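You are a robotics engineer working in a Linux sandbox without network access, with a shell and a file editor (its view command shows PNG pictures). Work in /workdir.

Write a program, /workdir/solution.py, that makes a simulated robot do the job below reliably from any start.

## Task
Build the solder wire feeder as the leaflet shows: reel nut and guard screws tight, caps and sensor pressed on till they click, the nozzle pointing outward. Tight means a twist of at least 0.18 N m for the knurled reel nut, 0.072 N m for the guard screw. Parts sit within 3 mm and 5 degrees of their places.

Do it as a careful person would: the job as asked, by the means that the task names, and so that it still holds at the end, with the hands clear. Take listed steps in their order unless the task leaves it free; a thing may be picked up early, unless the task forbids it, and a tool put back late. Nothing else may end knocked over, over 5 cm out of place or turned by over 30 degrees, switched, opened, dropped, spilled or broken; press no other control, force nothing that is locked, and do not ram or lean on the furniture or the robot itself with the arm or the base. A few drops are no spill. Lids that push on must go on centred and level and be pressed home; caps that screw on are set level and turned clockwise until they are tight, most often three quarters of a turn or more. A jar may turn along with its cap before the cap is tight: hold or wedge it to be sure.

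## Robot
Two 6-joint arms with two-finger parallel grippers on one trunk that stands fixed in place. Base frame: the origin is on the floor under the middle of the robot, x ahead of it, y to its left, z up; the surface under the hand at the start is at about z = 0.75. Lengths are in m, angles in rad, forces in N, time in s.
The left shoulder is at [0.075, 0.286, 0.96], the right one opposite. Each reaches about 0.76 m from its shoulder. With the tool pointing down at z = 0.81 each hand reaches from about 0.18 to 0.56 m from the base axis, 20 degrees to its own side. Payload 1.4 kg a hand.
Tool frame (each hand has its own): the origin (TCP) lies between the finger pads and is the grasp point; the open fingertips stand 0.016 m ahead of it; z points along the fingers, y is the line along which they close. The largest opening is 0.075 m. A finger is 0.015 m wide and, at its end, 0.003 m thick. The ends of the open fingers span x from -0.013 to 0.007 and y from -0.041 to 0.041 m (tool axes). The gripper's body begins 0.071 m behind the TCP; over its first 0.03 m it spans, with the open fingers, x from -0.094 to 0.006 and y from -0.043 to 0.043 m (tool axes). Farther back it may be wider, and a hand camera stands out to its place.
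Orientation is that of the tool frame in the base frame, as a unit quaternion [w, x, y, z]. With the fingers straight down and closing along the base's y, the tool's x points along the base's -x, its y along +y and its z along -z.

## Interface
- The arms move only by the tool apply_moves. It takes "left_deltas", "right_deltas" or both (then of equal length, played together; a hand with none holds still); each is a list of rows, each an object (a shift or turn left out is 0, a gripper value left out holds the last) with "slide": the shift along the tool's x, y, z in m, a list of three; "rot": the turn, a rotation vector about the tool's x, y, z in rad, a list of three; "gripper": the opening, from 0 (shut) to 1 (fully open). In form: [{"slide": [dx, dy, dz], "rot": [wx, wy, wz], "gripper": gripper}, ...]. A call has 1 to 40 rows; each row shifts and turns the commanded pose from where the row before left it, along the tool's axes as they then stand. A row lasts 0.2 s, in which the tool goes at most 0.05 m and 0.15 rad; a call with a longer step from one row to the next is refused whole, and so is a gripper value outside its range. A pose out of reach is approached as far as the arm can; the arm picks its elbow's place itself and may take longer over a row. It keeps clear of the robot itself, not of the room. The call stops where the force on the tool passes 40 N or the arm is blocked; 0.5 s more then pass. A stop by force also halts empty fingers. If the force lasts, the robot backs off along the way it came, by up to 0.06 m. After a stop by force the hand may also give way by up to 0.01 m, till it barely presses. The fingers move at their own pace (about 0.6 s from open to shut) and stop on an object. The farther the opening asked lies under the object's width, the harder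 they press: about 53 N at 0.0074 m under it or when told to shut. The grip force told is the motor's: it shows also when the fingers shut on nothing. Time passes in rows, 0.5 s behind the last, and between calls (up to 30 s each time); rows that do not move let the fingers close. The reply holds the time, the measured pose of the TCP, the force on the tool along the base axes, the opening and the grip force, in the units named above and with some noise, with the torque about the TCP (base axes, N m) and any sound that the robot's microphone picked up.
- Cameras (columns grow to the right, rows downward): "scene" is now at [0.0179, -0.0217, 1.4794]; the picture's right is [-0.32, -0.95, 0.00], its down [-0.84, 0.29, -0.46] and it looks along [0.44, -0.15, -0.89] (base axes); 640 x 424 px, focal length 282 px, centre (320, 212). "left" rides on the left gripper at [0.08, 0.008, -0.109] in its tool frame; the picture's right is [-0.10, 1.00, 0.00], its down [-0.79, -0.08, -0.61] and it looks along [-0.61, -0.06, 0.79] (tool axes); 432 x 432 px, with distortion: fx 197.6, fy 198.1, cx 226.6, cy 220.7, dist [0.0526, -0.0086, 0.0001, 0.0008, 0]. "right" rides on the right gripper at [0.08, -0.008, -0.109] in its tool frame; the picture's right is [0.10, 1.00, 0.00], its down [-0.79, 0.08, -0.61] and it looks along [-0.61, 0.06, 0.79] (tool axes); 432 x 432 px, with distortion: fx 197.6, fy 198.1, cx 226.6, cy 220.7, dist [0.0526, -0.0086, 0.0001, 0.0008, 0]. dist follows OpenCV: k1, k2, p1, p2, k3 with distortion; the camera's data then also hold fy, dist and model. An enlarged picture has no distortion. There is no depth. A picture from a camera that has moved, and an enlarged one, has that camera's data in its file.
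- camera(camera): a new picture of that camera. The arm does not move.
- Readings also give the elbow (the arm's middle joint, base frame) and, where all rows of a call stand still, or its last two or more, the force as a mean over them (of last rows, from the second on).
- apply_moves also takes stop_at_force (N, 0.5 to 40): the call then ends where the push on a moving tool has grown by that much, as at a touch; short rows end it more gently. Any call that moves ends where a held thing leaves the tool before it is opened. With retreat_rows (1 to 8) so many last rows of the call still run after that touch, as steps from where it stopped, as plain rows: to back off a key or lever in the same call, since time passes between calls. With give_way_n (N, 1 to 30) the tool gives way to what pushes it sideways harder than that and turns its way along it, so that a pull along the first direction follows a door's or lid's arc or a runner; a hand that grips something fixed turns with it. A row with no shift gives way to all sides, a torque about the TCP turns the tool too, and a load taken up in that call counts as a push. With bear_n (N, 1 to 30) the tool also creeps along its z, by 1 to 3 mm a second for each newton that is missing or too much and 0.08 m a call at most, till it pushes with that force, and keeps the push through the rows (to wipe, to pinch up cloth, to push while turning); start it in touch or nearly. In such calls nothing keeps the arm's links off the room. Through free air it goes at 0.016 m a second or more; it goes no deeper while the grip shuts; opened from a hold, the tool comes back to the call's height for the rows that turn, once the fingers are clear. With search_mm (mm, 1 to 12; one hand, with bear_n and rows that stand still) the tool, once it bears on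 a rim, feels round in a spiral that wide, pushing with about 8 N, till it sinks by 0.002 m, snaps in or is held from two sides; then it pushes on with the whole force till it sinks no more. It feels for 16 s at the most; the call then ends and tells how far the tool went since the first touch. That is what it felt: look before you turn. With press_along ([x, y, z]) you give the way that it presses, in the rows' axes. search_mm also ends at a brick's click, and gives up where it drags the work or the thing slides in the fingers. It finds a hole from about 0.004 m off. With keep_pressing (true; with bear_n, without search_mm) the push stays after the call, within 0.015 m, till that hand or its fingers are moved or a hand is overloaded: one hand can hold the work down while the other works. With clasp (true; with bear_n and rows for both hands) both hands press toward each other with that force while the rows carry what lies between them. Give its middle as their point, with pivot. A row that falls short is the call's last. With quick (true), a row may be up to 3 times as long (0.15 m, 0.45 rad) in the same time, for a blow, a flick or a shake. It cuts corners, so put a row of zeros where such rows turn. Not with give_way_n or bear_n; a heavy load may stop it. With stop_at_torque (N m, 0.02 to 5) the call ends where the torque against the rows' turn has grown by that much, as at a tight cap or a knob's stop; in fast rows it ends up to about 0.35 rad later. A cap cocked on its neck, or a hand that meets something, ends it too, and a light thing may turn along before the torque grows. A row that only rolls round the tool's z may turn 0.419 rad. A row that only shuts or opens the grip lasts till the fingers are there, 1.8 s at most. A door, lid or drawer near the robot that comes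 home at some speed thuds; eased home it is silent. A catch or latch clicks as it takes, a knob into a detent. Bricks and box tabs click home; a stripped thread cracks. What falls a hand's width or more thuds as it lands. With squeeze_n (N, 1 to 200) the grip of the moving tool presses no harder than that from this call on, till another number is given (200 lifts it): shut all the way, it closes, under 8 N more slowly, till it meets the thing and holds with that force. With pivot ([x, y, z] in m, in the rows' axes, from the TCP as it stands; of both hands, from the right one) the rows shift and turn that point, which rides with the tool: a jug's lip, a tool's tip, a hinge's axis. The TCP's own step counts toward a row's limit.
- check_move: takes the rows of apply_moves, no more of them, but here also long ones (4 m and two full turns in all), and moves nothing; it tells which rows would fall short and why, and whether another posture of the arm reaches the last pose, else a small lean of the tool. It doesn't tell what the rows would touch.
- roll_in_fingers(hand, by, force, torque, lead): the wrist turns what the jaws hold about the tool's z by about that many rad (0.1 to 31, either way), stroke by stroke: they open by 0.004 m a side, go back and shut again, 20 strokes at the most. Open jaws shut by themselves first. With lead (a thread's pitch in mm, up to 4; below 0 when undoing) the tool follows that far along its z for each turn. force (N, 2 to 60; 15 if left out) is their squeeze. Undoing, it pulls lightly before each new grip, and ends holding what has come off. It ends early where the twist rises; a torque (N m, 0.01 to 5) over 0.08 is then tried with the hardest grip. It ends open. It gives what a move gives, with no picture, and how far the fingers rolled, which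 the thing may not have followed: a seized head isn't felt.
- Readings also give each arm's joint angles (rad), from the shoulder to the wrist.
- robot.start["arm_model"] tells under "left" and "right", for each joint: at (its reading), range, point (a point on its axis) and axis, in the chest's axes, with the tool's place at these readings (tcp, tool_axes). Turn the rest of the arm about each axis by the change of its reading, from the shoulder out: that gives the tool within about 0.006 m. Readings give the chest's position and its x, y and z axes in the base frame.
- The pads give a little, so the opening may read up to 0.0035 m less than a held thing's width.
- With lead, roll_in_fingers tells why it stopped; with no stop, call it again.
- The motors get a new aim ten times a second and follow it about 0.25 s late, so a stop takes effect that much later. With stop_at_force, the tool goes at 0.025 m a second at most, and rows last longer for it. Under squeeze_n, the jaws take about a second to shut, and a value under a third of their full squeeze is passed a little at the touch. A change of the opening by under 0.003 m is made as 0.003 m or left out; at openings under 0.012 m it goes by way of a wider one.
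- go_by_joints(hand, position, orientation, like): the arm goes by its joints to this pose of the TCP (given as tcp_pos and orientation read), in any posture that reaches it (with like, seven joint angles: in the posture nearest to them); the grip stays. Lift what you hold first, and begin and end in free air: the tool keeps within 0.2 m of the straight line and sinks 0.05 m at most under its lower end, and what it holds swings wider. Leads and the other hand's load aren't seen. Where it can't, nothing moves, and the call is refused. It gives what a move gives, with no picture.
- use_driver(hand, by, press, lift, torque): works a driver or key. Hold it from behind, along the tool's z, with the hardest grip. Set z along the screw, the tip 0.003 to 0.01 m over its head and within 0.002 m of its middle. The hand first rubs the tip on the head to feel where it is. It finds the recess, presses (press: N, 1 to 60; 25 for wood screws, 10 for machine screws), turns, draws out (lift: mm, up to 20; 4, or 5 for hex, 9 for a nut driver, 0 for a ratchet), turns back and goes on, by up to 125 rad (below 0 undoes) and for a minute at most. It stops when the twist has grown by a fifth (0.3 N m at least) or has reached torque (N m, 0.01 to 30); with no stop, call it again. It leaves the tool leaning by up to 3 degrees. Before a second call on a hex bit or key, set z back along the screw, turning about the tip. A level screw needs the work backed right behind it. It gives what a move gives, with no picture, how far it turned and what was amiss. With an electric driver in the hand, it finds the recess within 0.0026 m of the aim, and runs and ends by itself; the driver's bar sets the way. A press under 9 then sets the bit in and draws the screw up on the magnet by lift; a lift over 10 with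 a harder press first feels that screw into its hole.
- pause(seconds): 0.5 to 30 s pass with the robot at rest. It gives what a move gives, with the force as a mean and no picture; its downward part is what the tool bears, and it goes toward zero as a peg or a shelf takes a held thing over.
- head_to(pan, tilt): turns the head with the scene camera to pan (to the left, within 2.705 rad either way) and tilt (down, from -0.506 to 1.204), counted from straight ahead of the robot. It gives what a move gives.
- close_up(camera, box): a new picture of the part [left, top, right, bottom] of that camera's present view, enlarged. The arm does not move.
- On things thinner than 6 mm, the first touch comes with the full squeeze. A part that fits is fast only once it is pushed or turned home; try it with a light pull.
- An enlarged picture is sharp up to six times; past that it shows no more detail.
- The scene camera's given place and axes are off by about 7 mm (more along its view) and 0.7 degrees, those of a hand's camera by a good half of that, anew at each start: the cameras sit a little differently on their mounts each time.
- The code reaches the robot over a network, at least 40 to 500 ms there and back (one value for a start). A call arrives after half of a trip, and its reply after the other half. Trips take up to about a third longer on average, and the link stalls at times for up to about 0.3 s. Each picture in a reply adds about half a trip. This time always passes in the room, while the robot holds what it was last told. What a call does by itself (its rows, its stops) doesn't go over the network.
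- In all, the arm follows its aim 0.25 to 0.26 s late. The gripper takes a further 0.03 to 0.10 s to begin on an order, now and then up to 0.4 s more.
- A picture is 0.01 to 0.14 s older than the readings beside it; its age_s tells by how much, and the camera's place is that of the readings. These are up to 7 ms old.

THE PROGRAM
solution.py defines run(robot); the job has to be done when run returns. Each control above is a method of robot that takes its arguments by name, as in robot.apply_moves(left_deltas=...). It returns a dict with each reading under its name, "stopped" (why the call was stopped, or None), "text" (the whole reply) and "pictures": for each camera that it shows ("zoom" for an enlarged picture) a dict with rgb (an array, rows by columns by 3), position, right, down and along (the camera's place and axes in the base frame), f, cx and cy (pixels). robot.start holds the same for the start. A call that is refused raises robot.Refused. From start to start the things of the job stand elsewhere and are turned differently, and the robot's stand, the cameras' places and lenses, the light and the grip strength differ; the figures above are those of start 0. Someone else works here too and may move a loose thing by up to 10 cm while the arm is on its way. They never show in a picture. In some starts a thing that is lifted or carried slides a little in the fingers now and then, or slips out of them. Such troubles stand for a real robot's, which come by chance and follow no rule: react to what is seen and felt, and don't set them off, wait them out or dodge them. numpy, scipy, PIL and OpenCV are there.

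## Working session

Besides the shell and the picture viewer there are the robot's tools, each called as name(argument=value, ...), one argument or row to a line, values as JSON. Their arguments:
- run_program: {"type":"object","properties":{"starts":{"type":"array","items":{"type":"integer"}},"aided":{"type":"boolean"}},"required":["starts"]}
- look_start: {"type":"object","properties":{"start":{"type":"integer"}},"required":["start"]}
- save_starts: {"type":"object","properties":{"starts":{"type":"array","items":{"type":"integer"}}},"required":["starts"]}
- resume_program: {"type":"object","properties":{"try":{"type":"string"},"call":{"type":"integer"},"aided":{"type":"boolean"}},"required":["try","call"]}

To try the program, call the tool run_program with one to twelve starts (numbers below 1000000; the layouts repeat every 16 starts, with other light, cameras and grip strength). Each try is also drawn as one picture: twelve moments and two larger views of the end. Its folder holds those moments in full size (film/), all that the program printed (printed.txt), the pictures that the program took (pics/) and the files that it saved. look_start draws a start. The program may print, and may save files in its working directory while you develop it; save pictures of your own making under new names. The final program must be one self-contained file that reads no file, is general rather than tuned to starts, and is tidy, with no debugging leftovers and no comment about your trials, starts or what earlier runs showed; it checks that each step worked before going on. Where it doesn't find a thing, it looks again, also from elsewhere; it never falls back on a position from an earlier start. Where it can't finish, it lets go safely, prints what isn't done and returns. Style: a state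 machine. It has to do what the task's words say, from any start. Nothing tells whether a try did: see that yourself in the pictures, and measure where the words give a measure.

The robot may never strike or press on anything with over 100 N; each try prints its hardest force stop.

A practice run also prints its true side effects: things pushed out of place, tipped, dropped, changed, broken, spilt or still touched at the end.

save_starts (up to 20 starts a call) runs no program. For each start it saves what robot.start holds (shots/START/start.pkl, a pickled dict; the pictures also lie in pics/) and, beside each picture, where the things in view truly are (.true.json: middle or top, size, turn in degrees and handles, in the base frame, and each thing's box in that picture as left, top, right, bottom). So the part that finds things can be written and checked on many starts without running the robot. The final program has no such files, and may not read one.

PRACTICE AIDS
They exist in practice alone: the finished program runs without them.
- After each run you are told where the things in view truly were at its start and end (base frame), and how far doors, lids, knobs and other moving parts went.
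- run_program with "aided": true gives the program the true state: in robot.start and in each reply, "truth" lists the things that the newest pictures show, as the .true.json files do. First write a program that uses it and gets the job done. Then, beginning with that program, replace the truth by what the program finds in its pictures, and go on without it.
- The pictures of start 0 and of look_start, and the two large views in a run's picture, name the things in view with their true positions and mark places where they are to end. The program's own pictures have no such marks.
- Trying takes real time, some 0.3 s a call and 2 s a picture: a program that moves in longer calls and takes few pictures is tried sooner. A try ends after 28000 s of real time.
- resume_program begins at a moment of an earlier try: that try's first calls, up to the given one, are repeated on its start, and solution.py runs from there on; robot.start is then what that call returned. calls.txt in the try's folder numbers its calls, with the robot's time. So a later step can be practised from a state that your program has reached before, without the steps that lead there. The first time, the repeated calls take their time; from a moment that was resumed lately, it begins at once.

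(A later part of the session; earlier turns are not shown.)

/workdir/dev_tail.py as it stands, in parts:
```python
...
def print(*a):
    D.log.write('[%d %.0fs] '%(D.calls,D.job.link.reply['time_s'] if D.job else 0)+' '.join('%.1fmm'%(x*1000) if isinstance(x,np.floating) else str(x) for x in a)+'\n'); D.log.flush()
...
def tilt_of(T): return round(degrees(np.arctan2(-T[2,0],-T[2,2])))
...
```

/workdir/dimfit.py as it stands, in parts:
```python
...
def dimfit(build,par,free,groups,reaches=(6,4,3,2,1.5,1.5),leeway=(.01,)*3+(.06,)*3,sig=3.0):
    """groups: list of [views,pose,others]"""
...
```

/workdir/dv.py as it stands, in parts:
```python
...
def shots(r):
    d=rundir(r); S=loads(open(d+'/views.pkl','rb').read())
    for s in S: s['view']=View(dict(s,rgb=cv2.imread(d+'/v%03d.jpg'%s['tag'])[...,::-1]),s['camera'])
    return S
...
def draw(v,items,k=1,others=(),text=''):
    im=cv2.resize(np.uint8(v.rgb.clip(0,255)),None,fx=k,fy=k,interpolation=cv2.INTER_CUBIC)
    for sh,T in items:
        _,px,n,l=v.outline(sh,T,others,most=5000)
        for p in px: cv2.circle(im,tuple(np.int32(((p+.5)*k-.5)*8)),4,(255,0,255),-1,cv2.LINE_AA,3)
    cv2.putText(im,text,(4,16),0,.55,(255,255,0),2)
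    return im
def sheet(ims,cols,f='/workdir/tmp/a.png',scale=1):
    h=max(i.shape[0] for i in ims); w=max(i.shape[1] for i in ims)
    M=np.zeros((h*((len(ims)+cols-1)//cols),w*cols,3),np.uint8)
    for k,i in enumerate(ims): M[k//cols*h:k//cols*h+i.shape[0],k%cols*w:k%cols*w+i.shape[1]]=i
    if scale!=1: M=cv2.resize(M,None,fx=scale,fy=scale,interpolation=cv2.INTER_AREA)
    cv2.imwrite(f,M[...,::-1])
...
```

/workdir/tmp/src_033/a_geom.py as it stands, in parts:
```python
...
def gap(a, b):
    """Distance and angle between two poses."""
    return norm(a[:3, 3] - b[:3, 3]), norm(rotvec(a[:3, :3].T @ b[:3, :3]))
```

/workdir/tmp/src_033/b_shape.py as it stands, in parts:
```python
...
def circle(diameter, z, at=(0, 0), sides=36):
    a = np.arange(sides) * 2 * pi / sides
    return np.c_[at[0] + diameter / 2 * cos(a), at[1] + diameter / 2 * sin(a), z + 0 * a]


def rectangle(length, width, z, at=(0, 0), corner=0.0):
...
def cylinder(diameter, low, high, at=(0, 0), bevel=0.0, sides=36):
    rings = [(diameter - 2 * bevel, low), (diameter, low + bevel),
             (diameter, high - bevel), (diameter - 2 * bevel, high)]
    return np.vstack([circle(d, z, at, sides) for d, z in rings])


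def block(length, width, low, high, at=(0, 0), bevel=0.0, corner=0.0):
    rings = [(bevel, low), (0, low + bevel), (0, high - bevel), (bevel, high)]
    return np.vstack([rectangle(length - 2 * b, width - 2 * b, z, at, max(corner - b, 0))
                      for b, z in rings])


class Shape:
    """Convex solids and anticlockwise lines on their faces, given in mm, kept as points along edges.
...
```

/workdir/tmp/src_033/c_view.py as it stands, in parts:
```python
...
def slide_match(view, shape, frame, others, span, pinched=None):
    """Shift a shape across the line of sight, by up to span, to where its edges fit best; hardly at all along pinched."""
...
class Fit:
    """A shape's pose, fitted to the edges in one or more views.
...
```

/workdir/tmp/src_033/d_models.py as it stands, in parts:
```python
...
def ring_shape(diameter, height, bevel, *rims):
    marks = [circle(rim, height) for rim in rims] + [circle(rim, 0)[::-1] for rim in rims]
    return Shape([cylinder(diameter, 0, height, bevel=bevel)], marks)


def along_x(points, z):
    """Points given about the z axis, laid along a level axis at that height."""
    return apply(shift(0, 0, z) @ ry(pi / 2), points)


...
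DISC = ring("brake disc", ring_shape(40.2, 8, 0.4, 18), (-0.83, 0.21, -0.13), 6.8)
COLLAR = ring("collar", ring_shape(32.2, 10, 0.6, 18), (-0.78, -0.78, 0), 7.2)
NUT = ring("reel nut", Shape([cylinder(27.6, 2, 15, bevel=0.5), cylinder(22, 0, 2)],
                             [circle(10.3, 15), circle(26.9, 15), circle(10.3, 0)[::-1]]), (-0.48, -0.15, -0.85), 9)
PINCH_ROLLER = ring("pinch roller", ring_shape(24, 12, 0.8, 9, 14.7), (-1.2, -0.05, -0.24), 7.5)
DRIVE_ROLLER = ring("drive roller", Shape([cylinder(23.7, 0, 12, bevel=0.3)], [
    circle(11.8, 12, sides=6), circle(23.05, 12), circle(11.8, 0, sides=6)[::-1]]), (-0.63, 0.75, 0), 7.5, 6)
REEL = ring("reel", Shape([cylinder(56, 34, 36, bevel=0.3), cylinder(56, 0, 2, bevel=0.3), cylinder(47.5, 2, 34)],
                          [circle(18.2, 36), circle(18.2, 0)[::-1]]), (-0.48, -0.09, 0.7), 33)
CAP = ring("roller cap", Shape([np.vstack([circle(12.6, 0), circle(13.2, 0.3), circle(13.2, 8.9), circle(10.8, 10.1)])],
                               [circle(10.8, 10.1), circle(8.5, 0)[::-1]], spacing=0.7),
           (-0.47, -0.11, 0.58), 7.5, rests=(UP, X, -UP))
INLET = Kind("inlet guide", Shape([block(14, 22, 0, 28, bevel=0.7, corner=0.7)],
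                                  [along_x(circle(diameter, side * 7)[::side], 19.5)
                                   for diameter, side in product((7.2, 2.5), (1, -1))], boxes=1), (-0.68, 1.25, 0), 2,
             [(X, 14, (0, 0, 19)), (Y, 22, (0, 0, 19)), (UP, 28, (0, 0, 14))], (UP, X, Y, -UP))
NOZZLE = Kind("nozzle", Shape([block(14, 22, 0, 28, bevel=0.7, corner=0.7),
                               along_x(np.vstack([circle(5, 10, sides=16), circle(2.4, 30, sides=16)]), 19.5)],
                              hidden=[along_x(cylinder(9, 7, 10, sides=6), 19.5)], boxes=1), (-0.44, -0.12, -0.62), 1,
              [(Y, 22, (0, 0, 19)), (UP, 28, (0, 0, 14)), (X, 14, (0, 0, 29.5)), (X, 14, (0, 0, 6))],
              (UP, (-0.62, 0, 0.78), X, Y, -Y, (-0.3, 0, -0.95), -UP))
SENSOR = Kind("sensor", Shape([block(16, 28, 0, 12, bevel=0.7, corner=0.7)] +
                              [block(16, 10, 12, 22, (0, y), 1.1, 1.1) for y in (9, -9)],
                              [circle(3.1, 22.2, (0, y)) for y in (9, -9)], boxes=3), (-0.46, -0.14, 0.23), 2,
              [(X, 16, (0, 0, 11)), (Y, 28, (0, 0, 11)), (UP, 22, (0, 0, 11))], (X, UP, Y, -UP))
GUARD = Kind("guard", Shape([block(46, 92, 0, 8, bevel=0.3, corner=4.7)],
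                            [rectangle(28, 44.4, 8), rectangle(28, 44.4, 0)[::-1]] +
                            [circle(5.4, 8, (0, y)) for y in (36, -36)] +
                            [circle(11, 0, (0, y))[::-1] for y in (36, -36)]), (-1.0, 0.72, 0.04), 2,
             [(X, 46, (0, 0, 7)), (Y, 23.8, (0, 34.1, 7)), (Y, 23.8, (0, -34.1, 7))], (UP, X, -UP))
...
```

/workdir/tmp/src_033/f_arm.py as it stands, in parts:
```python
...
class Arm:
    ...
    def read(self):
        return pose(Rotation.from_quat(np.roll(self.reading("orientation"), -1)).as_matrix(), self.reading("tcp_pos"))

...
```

```bash
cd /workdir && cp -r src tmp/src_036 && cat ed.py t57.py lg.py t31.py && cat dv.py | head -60
```

```text
def sub(f,a,b):
    f='/workdir/src/'+f+'.py' if '.' not in f else f
    s=open(f).read(); assert s.count(a)==1,(f,s.count(a),a); open(f,'w').write(s.replace(a,b))
def between(f,a,b,new):
    f='/workdir/src/'+f+'.py' if '.' not in f else f
    s=open(f).read(); assert s.count(a)==1,(f,s.count(a),a); i=s.index(a); j=len(s) if b is None else s.index(b,i+len(a)); open(f,'w').write(s[:i]+new+s[j:])
from dv import *
import dv
from scipy.optimize import minimize
S=[]
for r in ('036_start72','036_start70','036_start71','036_start80','033_start67','033_start68','033_start69','033_start64'):
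    S+=[dict(s,run=r) for s in shots(r) if s.get('kind') in (NOZZLE,INLET,SENSOR) and s['q']>.6]
print(Counter((s['kind'].name,s['name']) for s in S))
for s in S:
    if s['name']=='held':
        F=fit_held(s['view'],s['kind'],s['start'],s['tool'],s['others']); ax=s['tool'][:3,:3]
        print(s['run'][-2:],s['tag'],s['kind'].name[:6],'%.2f'%F.quality,delta(F.pose,s['start'],s['kind'].shape.middle,ax),tilt_of(s['tool']))
import sys,re,glob
# lg.py RUN [from to]  : full lines in range;  without range: one line per pick
f=glob.glob('/workdir/runs/%s*/log.txt'%sys.argv[1])[0]; L=[l for l in re.sub(r'( \| )?(stops so far|hardest press)[^|\n]*?(?= \||\n)','',open(f).read()).replace('->  | ','-> ').split('\n') if not l.endswith('-> ')]
def sq(s): return re.sub(r'\[ +','[',re.sub(r' +',' ',s)).replace('-0. ','0 ').replace('. ',' ').replace('.]',']').replace(' ]',']')
if sys.argv[2:]:
    for l in L:
        m=re.match(r'\[(\d+) (\d+)s\]',l)
        if not m or int(sys.argv[2])<=int(m.group(1))<=int(sys.argv[3]): print(sq(re.sub(r'^\[(\d+) \d+s\]',r'\1',l))[:230])
else:
    out=''; n=0
    for l in L:
        m=re.match(r'\[(\d+) (\d+)s\] (.*)',l)
        if not m: out+='\n'+l if l else ''; continue
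        c,t,r=m.groups(); w=r.split()
        if n and w[0]!='turned': out+=' (%d strokes %s)'%(n,last); n=0
        if w[0]=='turned': n+=1; last=w[3]
        elif w[0]=='PICK': out+='\n%s %ss %s'%(c,t,re.sub(r'\[.*?\] cost ','',r[5:],count=1).replace('right tilt ','r').replace('left tilt ','l').replace(' mount',''))
        elif w[0]=='FASTEN': out+='\n%s %ss FASTEN'%(c,t)
        elif w[0] in('MISS','LOST','SURVEY','REPLAN','SET_ASIDE','GIVE_UP','DOUBT'): out+=' %s@%s'%(w[0],c)
        elif w[0] in('INSERT','SEARCH'): out+=' '+w[0][0]
        elif w[0]=='TROUBLE' or w[0]=='The': out+=' '+r
        elif w[0]=='seated': out+=(' seat'+w[1]+'/'+re.search(r'\[(.*?)\]',r).group(1).split()[2])*(float(w[1])<.75)
        elif w[0]=='truth-est': out+=' e'+re.findall(r'\[.*?\]',r)[-1]
        elif w[0]=='truth-seat':
            v=[float(x) for x in re.search(r'\[(.*?)\]',r).group(1).split()]
            if max(map(abs,v))>1.6 or int(w[-3])>2: out+=' TRUE'+r.split('truth-seat')[1]
        elif w[0]=='pull': out+=' pull'+w[-1]
        elif w[0]=='profile': out+=' P'+re.search(r'\[(.*?)\]',r).group(0)
        elif w[0]=='depth': out+=' d'+w[1][:-2]
        elif w[0] in('RETAKE','GONE'): out+=' %s@%s'%(w[0],c)
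        elif w[0]=='turning': out+=' '+' '.join(w[1:])
        elif w[0]=='stock' and '[]' not in r: out+=' '+r.split('missing')[1]
        elif 'NOT SEEN' in r: out+=' NOCHASSIS@'+c
        elif w[0] in('lying','held') and float(re.search(r' (-?\d\.\d\d)',r).group(1))<.6: out+=' %s%s@%s'%(w[0],re.search(r' (-?\d\.\d\d)',r).group(1),c)
        elif '->' in r: out+=' snap%s'%re.search(r'\d+',r).group() if r.endswith('heard: snap') and 'bear' in r else ' search@'+c if 'search_mm' in r else ' {%s@%s}'%(r.split('->')[1].strip()[:70],c)
    print(sq(out))
from dv import *
ims=[]
for a in sys.argv[1:]:
    r,tags=a.split(':'); S=shots(r)
    for s in S:
        if any(int(t.split('-')[0])<=s['tag']<=int(t.split('-')[-1]) for t in tags.split(',')): ims.append(draw(s['view'],[(s['shape'],s['pose'])],others=s['others'],text='%s %d %s %.2f'%(r[-2:],s['tag'],s['name'],s['q'])))
n=len(ims); sheet(ims,min(n,3) if n<7 else 4 if n<13 else 6,scale=1 if n<7 else .85 if n<13 else .7)
import pickle, json, glob, os, sys
_g={'__name__':'sol'}
for _f in sorted(glob.glob('/workdir/src/[a-z]_*.py')): exec(compile(open(_f).read(),_f,'exec'),_g)
_g['KINDS']=tuple(_g[k] for k in 'DISC COLLAR NUT PINCH_ROLLER DRIVE_ROLLER REEL CAP INLET NOZZLE SENSOR GUARD SCREW'.split())
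globals().update({k:v for k,v in _g.items() if k!='__name__'})
def campose(pic): return camera_pose(pic)
def ortho(T): return T
def view_of(pic): return View(pic,campose(pic))
def view_file(f):
    p=json.load(open(f+'.json')); p['rgb']=cv2.imread(f+'.png')[...,::-1].copy(); return view_of(p)
def loads(b,robot=None):
    import io
    class U(pickle.Unpickler):
        def persistent_load(self,p):
            t,i=p
            return robot if t=='robot' else KINDS[i] if t=='kind' else STEPS[i] if t=='step' else KINDS[i].shape if t=='shape' else jaws_shape(i) if t=='jaws' else CHASSIS.carrying([(KINDS[k].shape,np.array(p)) for k,p in i]) if t=='asm' else _g[i]
    return U(io.BytesIO(b)).load()
def rundir(r): return glob.glob(f'/workdir/runs/{r}*')[0]
def shots(r):
    d=rundir(r); S=loads(open(d+'/views.pkl','rb').read())
    for s in S: s['view']=View(dict(s,rgb=cv2.imread(d+'/v%03d.jpg'%s['tag'])[...,::-1]),s['camera'])
    return S
def state(r,call,name=None):
    import zlib
    S=pickle.load(open(rundir(r)+'/states.pkl','rb')); k=[k for k in S if k[0]==call and name in(None,k[1])][0]
    return loads(zlib.decompress(S[k]))[2]
def delta(a,b,m=np.zeros(3),ax=np.eye(3)): return '%s %s'%((apply(a,m)-apply(b,m))@ax*1000,degrees(rotvec(a@inv(b)))@ax)
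def draw(v,items,k=1,others=(),text=''):
    im=cv2.resize(np.uint8(v.rgb.clip(0,255)),None,fx=k,fy=k,interpolation=cv2.INTER_CUBIC)
    for sh,T in items:
        _,px,n,l=v.outline(sh,T,others,most=5000)
        for p in px: cv2.circle(im,tuple(np.int32(((p+.5)*k-.5)*8)),4,(255,0,255),-1,cv2.LINE_AA,3)
    cv2.putText(im,text,(4,16),0,.55,(255,255,0),2)
    return im
def sheet(ims,cols,f='/workdir/tmp/a.png',scale=1):
    h=max(i.shape[0] for i in ims); w=max(i.shape[1] for i in ims)
    M=np.zeros((h*((len(ims)+cols-1)//cols),w*cols,3),np.uint8)
    for k,i in enumerate(ims): M[k//cols*h:k//cols*h+i.shape[0],k%cols*w:k%cols*w+i.shape[1]]=i
    if scale!=1: M=cv2.resize(M,None,fx=scale,fy=scale,interpolation=cv2.INTER_AREA)
    cv2.imwrite(f,M[...,::-1])
np.set_printoptions(precision=2,suppress=True,linewidth=170)

def tilt_of(T): return round(degrees(np.arctan2(-T[2,0],-T[2,2])))
np.set_printoptions(precision=1, suppress=True, linewidth=200)
```

```bash
cd /workdir && export OMP_NUM_THREADS=1 && python t57.py 2>&1 | tail -60
```

```text
72 340 nozzle 0.88 [-0.9  0.1 -0.4] [  0.  -12.2   0.1] 28
72 343 nozzle 0.87 [ 0.2  0.  -0.2] [ 0.  -0.6 -0. ] 20
72 357 nozzle 0.88 [-1.3  0.3  0.9] [ -0.2 -12.    0.5] 28
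72 360 nozzle 0.86 [0. 0. 0.] [-0.  -0.5  0. ] 20
72 374 nozzle 0.87 [-0.1 -0.  -0.2] [  0.4 -13.4  -0.5] 28
72 377 nozzle 0.84 [ 0.1  0.  -0.1] [ 0.  -0.2 -0.1] 10
72 392 nozzle 0.88 [-0.9  0.3  1.4] [ -0.2 -11.6   0.4] 28
72 395 nozzle 0.88 [-0.   0.   0.1] [ 0.  -0.4  0. ] 20
72 409 nozzle 0.88 [-1.2  0.2  0.5] [ -0.1 -13.1   0.2] 28
72 412 nozzle 0.88 [ 0.1  0.  -0. ] [ 0.  -0.4 -0. ] 20
72 425 nozzle 0.86 [-1.5  0.4  1.2] [ -0.5 -12.7   0.5] 28
72 428 nozzle 0.84 [0.  0.1 0.1] [-0.1 -0.2 -0.1] 20
72 442 nozzle 0.79 [ 0.1  0.3 -0.2] [-0.4 -2.9 -0.7] 28
72 449 nozzle 0.78 [ 0.4 -0.1 -0.2] [ 0.2 -1.7 -0.4] 25
72 452 nozzle 0.81 [ 0.1 -0.  -0.1] [ 0.  -0.9  0. ] 24
70 140 sensor 0.91 [-1.6 -0.1  4.6] [0.4 0.3 0.3] -30
70 142 sensor 0.95 [-0.7  0.   1. ] [ 0.4 -0.3  0.2] 43
70 158 sensor 0.94 [-0.3 -0.1  2.1] [ 0.2 -0.8  0.4] -30
70 171 sensor 0.81 [-0.1 -0.   0.1] [ 0.   0.  -0.1] 20
70 194 inlet  0.85 [-1.6 -0.2  0.3] [ 0.3 -9.1  0.2] 40
70 197 inlet  0.81 [ 1.   0.1 -1.4] [ 0.   0.6 -0.2] 31
70 204 inlet  0.86 [ 0.1  0.1 -0.2] [-0.2  0.2 -0.1] 32
70 225 nozzle 0.93 [ 0.3 -0.  -1.4] [0.2 0.8 0.3] 44
71 138 sensor 0.81 [ 0.5 -0.1  1.2] [0.1 0.1 0. ] 46
71 152 sensor 0.80 [-0.7  0.   0.4] [0.3 0.2 0. ] 20
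71 163 sensor 0.81 [-0.1 -0.   0.1] [0. 0. 0.] 20
71 172 sensor 0.81 [-0.  0.  0.] [-0.  0. -0.] 20
71 195 inlet  0.84 [-0.2 -0.1  1. ] [-0.1 -8.6  0.2] 44
71 198 inlet  0.91 [ 0.1 -0.2 -0.1] [ 0.2  0.3 -0.1] 36
71 219 nozzle 0.85 [ 2.3 -0.1  1.8] [-0.2  0.2  0. ] 44
71 232 nozzle 0.89 [-0.1 -0.   0.3] [ 0.3 -0.3  0. ] 10
80 1115 sensor 0.87 [-1.1  0.1 -1. ] [-0.1  0.3 -0.2] 28
80 1134 sensor 0.80 [ 1.7  0.1 -1.4] [-0.5 -0.3  0.2] 46
80 1151 sensor 0.73 [-1.  -0.1 -0.7] [0.  0.5 0. ] 0
80 1174 inlet  0.70 [-0.4  0.2 -0. ] [-0.   0.1  0. ] 10
80 1194 nozzle 0.90 [-2.1  0.1  0.3] [0.1 0.2 0.1] 0
67 155 sensor 0.95 [-0.1 -0.1  1.9] [ 0.5 -1.1  0.3] -30
67 169 sensor 0.76 [ 0.4 -0.   0.7] [-0.   0.2 -0.1] 0
67 191 inlet  0.94 [ 0.4  0.1 -0.6] [-0.2  0.1  0.3] 43
67 212 nozzle 0.85 [-0.9 -0.1  1.4] [0.5 0.2 0. ] 0
67 226 nozzle 0.87 [-0.9 -0.  -2.5] [ 0.  -0.5  0.1] 20
68 137 sensor 0.83 [-0.3 -0.1  0.3] [-0.1 -0.1 -0.3] 46
68 153 sensor 0.77 [ 0.8 -0.1 -0.5] [-0.1  0.2  0.2] 0
68 175 inlet  0.94 [-0.6  0.2  0.4] [0.1 0.9 0.1] -10
68 182 inlet  0.94 [-0.2 -0.   0.2] [0.1 0.1 0. ] -9
68 191 inlet  0.94 [-0. -0.  0.] [ 0.1 -0.  -0. ] -9
68 198 inlet  0.94 [ 0. -0. -0.] [ 0.  0. -0.] -9
68 205 inlet  0.94 [-0.1 -0.   0.1] [0.1 0.  0. ] -9
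68 223 nozzle 0.84 [ 2.1  0.  -1. ] [ 0.1 -2.1  0.2] 20
69 137 sensor 0.77 [ 0.5 -0.  -1. ] [-0.1  0.2 -0.1] 0
69 154 sensor 0.94 [-0.4 -0.1  0.8] [ 0.5 -1.5 -0.2] -30
69 167 sensor 0.76 [ 0.2 -0.   0.7] [-0.3  0.3 -0. ] 0
69 176 sensor 0.75 [-0.1  0.   0.1] [-0.1  0.  -0. ] 0
69 196 inlet  0.96 [ 1.3  0.1 -0.8] [-0.1  0.1  0.2] 34
69 214 nozzle 0.90 [-0.4  0.1 -1.6] [-0.5 -0.6 -0.1] 20
64 275 sensor 0.84 [0.8 0.1 1.4] [-0.1 -0.7  0. ] 28
64 293 sensor 0.80 [-0.6  0.1 -1.4] [-0.3 -0.1 -0. ] 46
64 310 sensor 0.80 [-0.  -0.  -0.3] [ 0.2  0.1 -0. ] 0
64 329 inlet  0.75 [-0.2  0.  -0.2] [-0.2 -0.5  0. ] 10
64 346 nozzle 0.90 [-0.9  0.1 -0.3] [-0.  -0.1 -0.2] 0
```

```bash
cd /workdir && export OMP_NUM_THREADS=1 && cat > t58.py <<'E'
from dv import *
ims=[]
for r,tags in (('036_start72',(340,442)),('036_start70',(194,)),('036_start71',(195,))):
    for s in shots(r):
        if s['tag'] in tags and s['name']=='held':
            ims.append(draw(s['view'],[],text='%s %d'%(r[-2:],s['tag'])))
            ims.append(draw(s['view'],[(s['shape'],s['start'])],others=s['others'],text='expected'))
            ims.append(draw(s['view'],[(s['shape'],s['pose'])],others=s['others'],text='fit'))
sheet(ims,3,scale=.95)
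E
python t58.py
```

```text
(no output)
```

View /workdir/tmp/a.png

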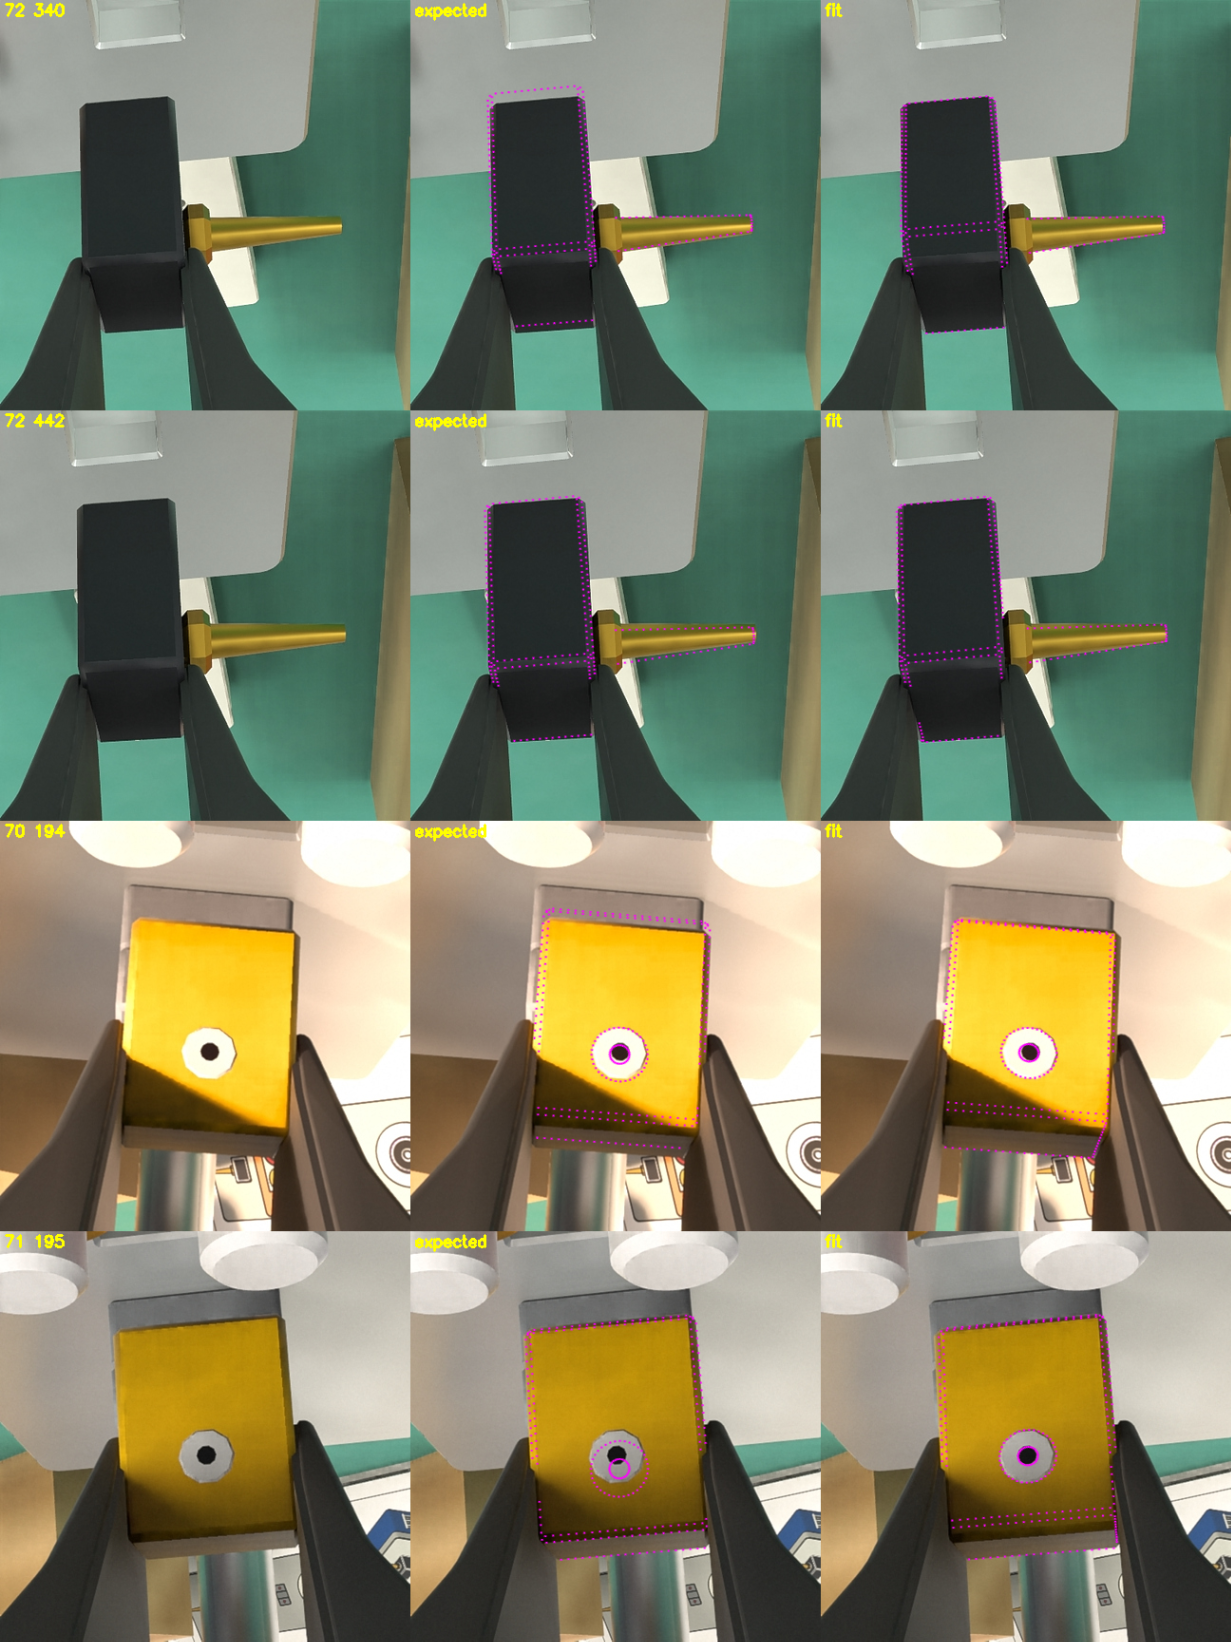

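```bash
cd /workdir && cat dimfit.py; python - <<'E'
import json,glob
f=glob.glob('/workdir/shots/0/pics/*scene*.true.json') or glob.glob('/workdir/start0/pics/*.true.json')
print(f)
T=json.load(open(f[0]))
for t in (T['things'] if isinstance(T,dict) else T):
    if 'inlet' in t['name'] or 'nozzle' in t['name'] or 'sensor' in t['name']: print(t)
E
```

```text
from dv import *
from scipy.spatial import cKDTree
def dimfit(build,par,free,groups,reaches=(6,4,3,2,1.5,1.5),leeway=(.01,)*3+(.06,)*3,sig=3.0):
    """groups: list of [views,pose,others]"""
    par=dict(par); p0=dict(par)
    for w in reaches:
        sh=build(**par); meas=[]
        for g in groups:
            m=[]
            for v in g[0]:
                _,px,n,l=v.outline(sh,g[1],g[2],most=700)
                if len(px)<4: m.append(None); continue
                o,s=v.nearest_edges(px,n,w); m.append((px,n,o,s*l/12))
            meas.append(m)
        def move(sh2,gi,T):
            out=[]
            for v,m in zip(groups[gi][0],meas[gi]):
                if m is None: continue
                _,px,n,l=v.outline(sh2,T,(),most=9000)
                dbl=lambda n:np.c_[n[:,0]**2-n[:,1]**2,2*n[:,0]*n[:,1]]*8
                d,j=cKDTree(np.c_[px,dbl(n)]).query(np.c_[m[0],dbl(m[1])])
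                r=((px[j]-m[0])*n[j]).sum(1)*np.sign((n[j]*m[1]).sum(1))
                out.append(np.where(d<12,r,0))
            return np.concatenate(out)
        G=len(groups); base=[move(sh,i,groups[i][1]) for i in range(G)]
        o=np.concatenate([m[2] for ms in meas for m in ms if m]); wt=np.concatenate([m[3] for ms in meas for m in ms if m])
        J=np.zeros((len(o),len(free)+6*G)); e=0.08
        for k,nm in enumerate(free):
            s2=build(**{**par,nm:par[nm]+e})
            J[:,k]=np.concatenate([move(s2,i,groups[i][1])-base[i] for i in range(G)])/e
        def pert(T,d):
            c=apply(T,sh.middle); return pose(rot(d[3:]),c+d[:3])@shift(*-c)@T
        a=0
        for i in range(G):
            for k in range(6):
                d=np.zeros(6); d[k]=1e-4 if k<3 else 1e-3
                J[a:a+len(base[i]),len(free)+6*i+k]=(move(sh,i,pert(groups[i][1],d))-base[i])/d[k]
            a+=len(base[i])
        J[:,:len(free)]=J[:,:len(free)].clip(-15,15)
        P=np.diag(np.r_[[1/sig**2]*len(free),np.tile(1/np.square(leeway),G)]); x=np.zeros(J.shape[1])
        dr=np.r_[[par[n]-p0[n] for n in free],np.zeros(6*G)]
        for _ in range(5):
            W=wt/(1+((o-J@x)/(.6*w))**2)**2/(.5*w)**2
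            N=J.T@(J*W[:,None])+P; x=np.linalg.solve(N,J.T@(W*o)-P@dr)
        for k,nm in enumerate(free): par[nm]+=x[k]
        for i in range(G): groups[i][1]=pert(groups[i][1],x[len(free)+6*i:][:6])
    sd=np.sqrt(np.diag(inv(N)))
    print(' '.join(f'{n}={par[n]:.2f}({sd[k]:.2f})' for k,n in enumerate(free)),'inl %.2f'%((wt*(abs(o)<1)).sum()/wt.sum()))
    return par
['/workdir/shots/0/pics/000_scene.true.json']
{'name': 'inlet guide', 'centre': [0.296, 0.139, 0.764], 'size': [0.014, 0.022, 0.028], 'yaw': -72.0, 'tilt': 0, 'foot_top_z': [0.75, 0.778], 'box': [220, 261, 231, 273]}
{'name': 'outlet nozzle', 'centre': [0.316, 0.088, 0.764], 'size': [0.037, 0.022, 0.028], 'yaw': 99.0, 'tilt': 0, 'foot_top_z': [0.75, 0.778], 'box': [236, 246, 252, 259]}
{'name': 'wire sensor', 'centre': [0.507, 0.018, 0.758], 'size': [0.016, 0.028, 0.022], 'yaw': 120.0, 'tilt': 90, 'foot_top_z': [0.75, 0.766], 'box': [247, 185, 259, 197]}
```

```bash
cd /workdir && export OMP_NUM_THREADS=1 && cat > t59.py <<'E'
from dimfit import *
S=[]
for r in ('036_start72','036_start70','036_start71','036_start80','033_start67','033_start68','033_start69','033_start64'):
    got=Counter()
    for s in shots(r):
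        if s.get('kind') in (NOZZLE,INLET) and s['q']>.6:
            key=(s['kind'].name,s['name'],tilt_of(s['tool'])//8)
            swung=s['name']=='held' and (gap(s['pose'],s['start'])[1]>.04)
            if swung:
                F=Fit([s['view']],s['kind'].shape,s['start'],(.003,.0005,.003,.008,.008,.008),s['others'],axes=s['tool'][:3,:3],reach=14); s['pose']=F.pose
            first=got[s['kind'].name,s['name']]==0; got[s['kind'].name,s['name']]+=1
            if first or s['name']=='lying' and got[s['kind'].name,s['name']]<3: S.append(s)
pickle.dump([{k:v for k,v in s.items() if k in('tag','name')} for s in S],open('tmp/x.pkl','wb'))
def inlet(a=14,b=22,h=28,bev=.7,cor=.7,ez=19.5,ex=7,ed=7.2,hd=2.5):
    return Shape([block(a,b,0,h,bevel=bev,corner=cor)],[along_x(circle(d,side*ex)[::side],ez) for d,side in product((ed,hd),(1,-1))],boxes=1)
def nozzle(a=14,b=22,h=28,bev=.7,cor=.7,tz=19.5,d0=5,d1=2.4,tx=30):
    return Shape([block(a,b,0,h,bevel=bev,corner=cor),along_x(np.vstack([circle(d0,10,sides=16),circle(d1,tx,sides=16)]),tz)],hidden=[along_x(cylinder(9,7,10,sides=6),tz)],boxes=1)
import inspect
for kind,build in ((INLET,inlet),(NOZZLE,nozzle)):
    par={k:v.default for k,v in inspect.signature(build).parameters.items()}
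    groups=[[[s['view']],s['pose'],s['others']] for s in S if s['kind'] is kind]
    print(kind.name,len(groups))
    free=[k for k in par if k not in('b',)]
    p=dimfit(build,par,free,groups,reaches=(8,6,4,3,2,1.5),leeway=(.01,)*3+(.004,)*3,sig=1.)
    sheet([draw(g[0][0],[(build(**p),g[1])],others=g[2]) for g in groups][:18],6,'tmp/%s.png'%kind.name[:3],.7)
E
time python t59.py
```

```text
inlet guide 17
a=13.99(0.02) h=28.01(0.02) bev=0.83(0.02) cor=0.05(0.02) ez=19.04(0.06) ex=6.92(0.06) ed=5.06(0.07) hd=4.98(0.08) inl 0.81
nozzle 19
a=14.00(0.03) h=27.72(0.06) bev=0.68(0.04) cor=0.99(0.14) tz=17.89(0.05) d0=5.18(0.04) d1=2.48(0.03) tx=30.03(0.06) inl 0.82
real	0m11.084s
user	0m10.703s
sys	0m0.387s
```

```bash
cd /workdir && export OMP_NUM_THREADS=1 && sed -i 's/ez=19.5,ex=7,/ez=18,ex=7.3,/; s/tz=19.5/tz=18/; s/reaches=(8,6,4,3,2,1.5)/reaches=(5,4,3,2,1.5)/' t59.py && python - <<'E'
s=open('/workdir/t59.py').read()
s=s.replace("    print(kind.name,len(groups))","""    print(kind.name,len(groups))
    sh=build(**par)
    for g in groups:
        st=slide_match(g[0][0],sh,g[1],g[2],.004)[0]
        F=Fit(g[0],sh,st,(.005,)*3+(.004,)*3,g[2],reach=12); F=Fit(g[0],sh,F.pose,(.005,)*3+(.004,)*3,g[2],reach=4); g[1]=F.pose; print('%.2f'%F.quality,end=' ')""")
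open('/workdir/t59.py','w').write(s)
E
python t59.py
```

```text
inlet guide 17
0.90 0.89 0.94 0.92 0.94 0.94 0.92 0.89 0.87 0.83 0.94 0.92 0.94 0.95 0.96 0.94 0.89 a=13.98(0.02) h=27.95(0.03) bev=0.96(0.02) cor=0.96(0.02) ez=17.92(0.05) ex=7.00(0.05) ed=6.96(0.02) hd=2.13(0.06) inl 0.89
nozzle 19
0.88 0.92 0.86 0.89 0.95 0.91 0.92 0.88 0.88 0.91 0.74 0.83 0.90 0.87 0.85 0.87 0.94 0.89 0.93 a=13.97(0.02) h=28.00(0.04) bev=0.92(0.02) cor=0.96(0.02) tz=17.94(0.04) d0=5.17(0.03) d1=2.46(0.03) tx=30.04(0.05) inl 0.87
```

View /workdir/tmp/inl.png

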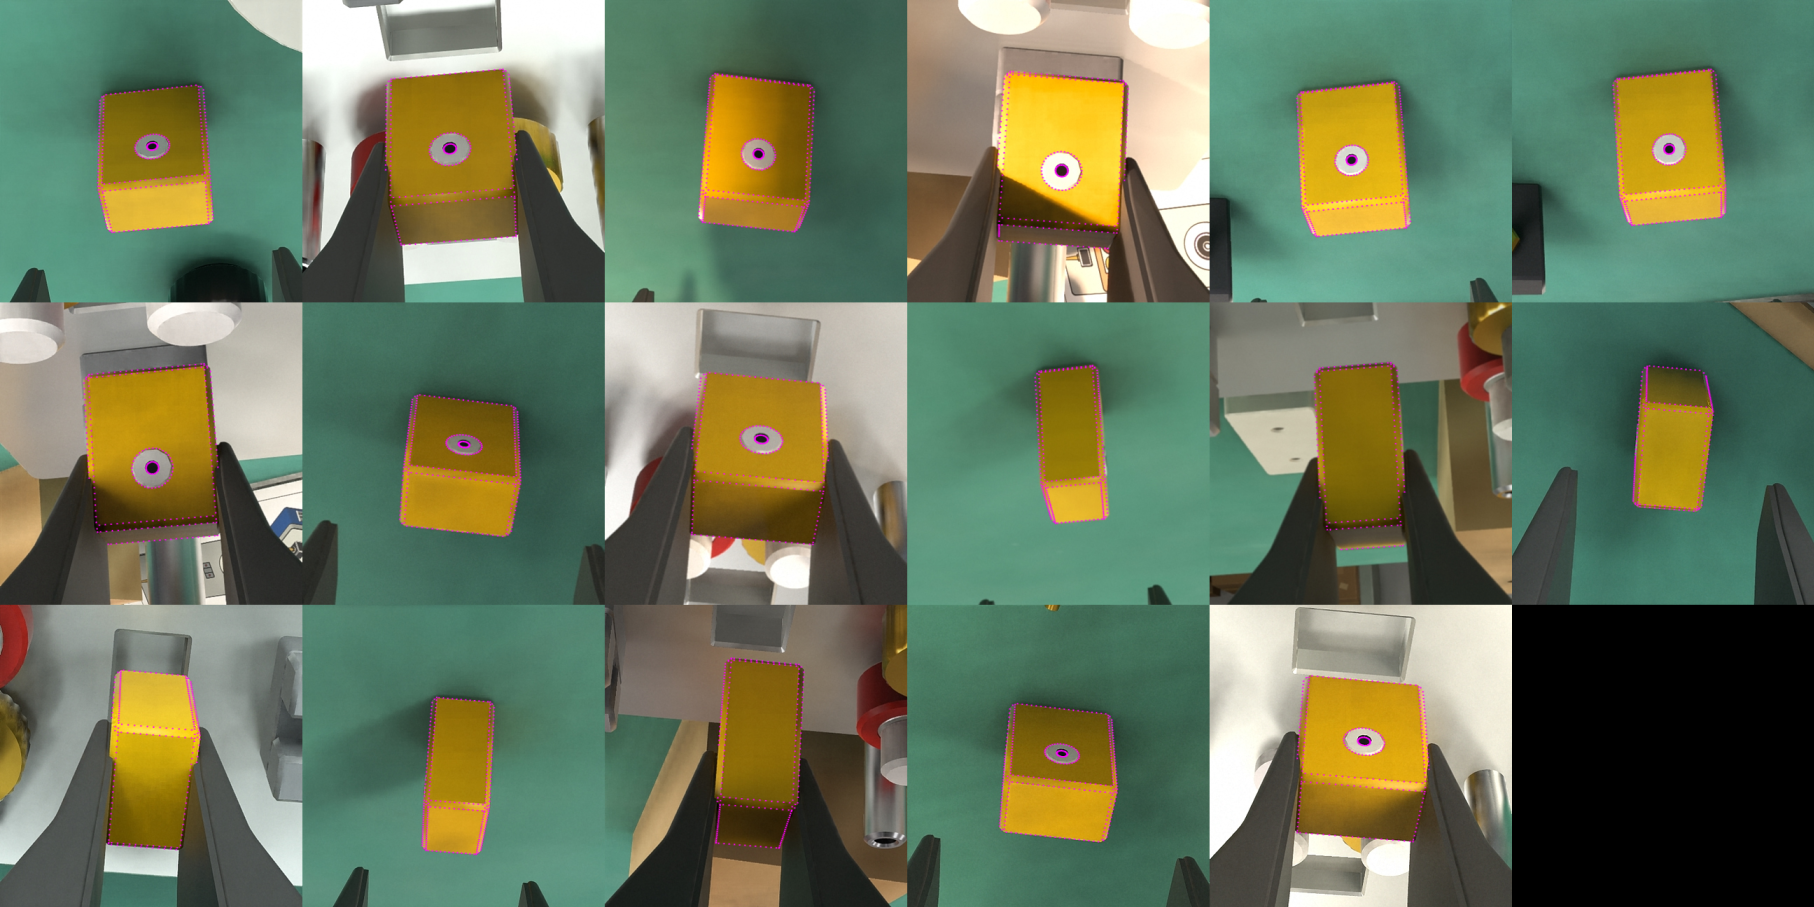

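```bash
cd /workdir && export OMP_NUM_THREADS=1 && cat > t60.py <<'E'
from dimfit import *
import inspect
ALL=[]
for r in ('036_start72','036_start70','036_start71','036_start80','033_start67','033_start68','033_start69','033_start64'):
    got=Counter()
    for s in shots(r):
        if s.get('kind') and s['q']>.6 and s['name'] in('held','lying'):
            key=s['kind'].name,s['name'],tilt_of(s['tool'])//15,round(s['pose'][2,2])
            got[key]+=1
            if got[key]==1: ALL.append(s)
def sensor(a=16,b=28,h=12,H=22,bev=.9,pb=1.1,pw=10,py=9,pa=16,ld=3.1,lz=22.2,ly=9):
    return Shape([block(a,b,0,h,bevel=bev,corner=bev)]+[block(pa,pw,h,H,(0,y),pb,pb) for y in (py,-py)],[circle(ld,lz,(0,y)) for y in (ly,-ly)],boxes=3)
def cap(d=13.2,d0=12.6,h1=8.9,h=10.1,dt=10.8,h0=.3):
    return Shape([np.vstack([circle(d0,0),circle(d,h0),circle(d,h1),circle(dt,h)])],[circle(dt,h),circle(8.5,0)[::-1]],spacing=.7)
def nut(d=27.6,h0=2,h=15,bev=.5,d0=22,r1=10.3,r2=26.9):
    return Shape([cylinder(d,h0,h,bevel=bev),cylinder(d0,0,h0)],[circle(r1,h),circle(r2,h),circle(r1,0)[::-1]])
def collar(d=32.2,h=10,bev=.6,r=18): return ring_shape(d,h,bev,r)
def disc_(d=40.2,h=8,bev=.4,r=18): return ring_shape(d,h,bev,r)
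def pinch_(d=24,h=12,bev=.8,r=9,r2=14.7): return ring_shape(d,h,bev,r,r2)
def drive(d=23.7,h=12,bev=.3,r=11.8,r2=23.05): return Shape([cylinder(d,0,h,bevel=bev)],[circle(r,h,sides=6),circle(r2,h),circle(r,0,sides=6)[::-1]])
def reel(d=56,h=36,t=2,c=47.5,r=18.2): return Shape([cylinder(d,h-t,h,bevel=.3),cylinder(d,0,t,bevel=.3),cylinder(c,t,h-t)],[circle(r,h),circle(r,0)[::-1]])
def guard(a=46,b=92,h=8,bev=.3,cor=4.7,wa=28,wb=44.4,hd=5.4,hy=36): return Shape([block(a,b,0,h,bevel=bev,corner=cor)],[rectangle(wa,wb,h),rectangle(wa,wb,0)[::-1]]+[circle(hd,h,(0,y)) for y in (hy,-hy)])
for kind,build,fixed in ((SENSOR,sensor,'b'),(CAP,cap,'d'),(NUT,nut,'d'),(COLLAR,collar,'d'),(DISC,disc_,'d'),(PINCH_ROLLER,pinch_,'d'),(DRIVE_ROLLER,drive,'d'),(REEL,reel,'d'),(GUARD,guard,'b')):
    par={k:v.default for k,v in inspect.signature(build).parameters.items()}
    groups=[[[s['view']],s['pose'],s['others']] for s in ALL if s['kind'] is kind][:30]
    print(kind.name,len(groups),'q %.2f'%np.mean([s['q'] for s in ALL if s['kind'] is kind]),par,'width held %.1f'%np.median([s['width']*1000 for s in ALL if s['kind'] is kind and s['name']=='held']))
    p=dimfit(build,par,[k for k in par if k!=fixed],groups,reaches=(8,6,4,3,2,1.5),leeway=(.01,)*3+(.004,)*3,sig=1.)
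    sheet([draw(g[0][0],[(build(**p),g[1])],others=g[2]) for g in groups][:18],6,'tmp/k_%s.png'%build.__name__,.7)
E
time python t60.py
```

```text
sensor 30 q 0.81 {'a': 16, 'b': 28, 'h': 12, 'H': 22, 'bev': 0.9, 'pb': 1.1, 'pw': 10, 'py': 9, 'pa': 16, 'ld': 3.1, 'lz': 22.2, 'ly': 9} width held 27.0
a=16.03(0.02) h=11.09(0.02) H=21.93(0.02) bev=0.62(0.01) pb=0.99(0.01) pw=10.11(0.01) py=9.03(0.01) pa=16.11(0.02) ld=3.21(0.02) lz=22.16(0.03) ly=9.04(0.02) inl 0.88
roller cap 22 q 0.93 {'d': 13.2, 'd0': 12.6, 'h1': 8.9, 'h': 10.1, 'dt': 10.8, 'h0': 0.3} width held 11.9
d0=12.51(0.19) h1=8.82(0.07) h=10.10(0.07) dt=10.78(0.02) h0=0.36(0.09) inl 0.94
reel nut 18 q 0.87 {'d': 27.6, 'h0': 2, 'h': 15, 'bev': 0.5, 'd0': 22, 'r1': 10.3, 'r2': 26.9} width held 26.5
h0=1.92(0.04) h=14.96(0.03) bev=0.57(0.02) d0=22.35(0.10) r1=10.24(0.02) r2=26.75(0.02) inl 0.79
collar 17 q 0.89 {'d': 32.2, 'h': 10, 'bev': 0.6, 'r': 18} width held 30.4
h=9.12(0.05) bev=-0.62(0.06) r=17.40(0.07) inl 0.92
brake disc 16 q 0.93 {'d': 40.2, 'h': 8, 'bev': 0.4, 'r': 18} width held 38.2
h=6.98(0.05) bev=-0.61(0.07) r=17.26(0.07) inl 0.96
pinch roller 19 q 0.92 {'d': 24, 'h': 12, 'bev': 0.8, 'r': 9, 'r2': 14.7} width held 22.4Traceback (most recent call last):
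  File "/workdir/t60.py", line 27, in <module>
    p=dimfit(build,par,[k for k in par if k!=fixed],groups,reaches=(8,6,4,3,2,1.5),leeway=(.01,)*3+(.004,)*3,sig=1.)
  File "/workdir/dimfit.py", line 25, in dimfit
    G=len(groups); base=[move(sh,i,groups[i][1]) for i in range(G)]
                         ~~~~^^^^^^^^^^^^^^^^^^^
  File "/workdir/dimfit.py", line 24, in move
    return np.concatenate(out)
           ~~~~~~~~~~~~~~^^^^^
ValueError: need at least one array to concatenate

real	0m25.514s
user	0m24.484s
sys	0m1.064s
```

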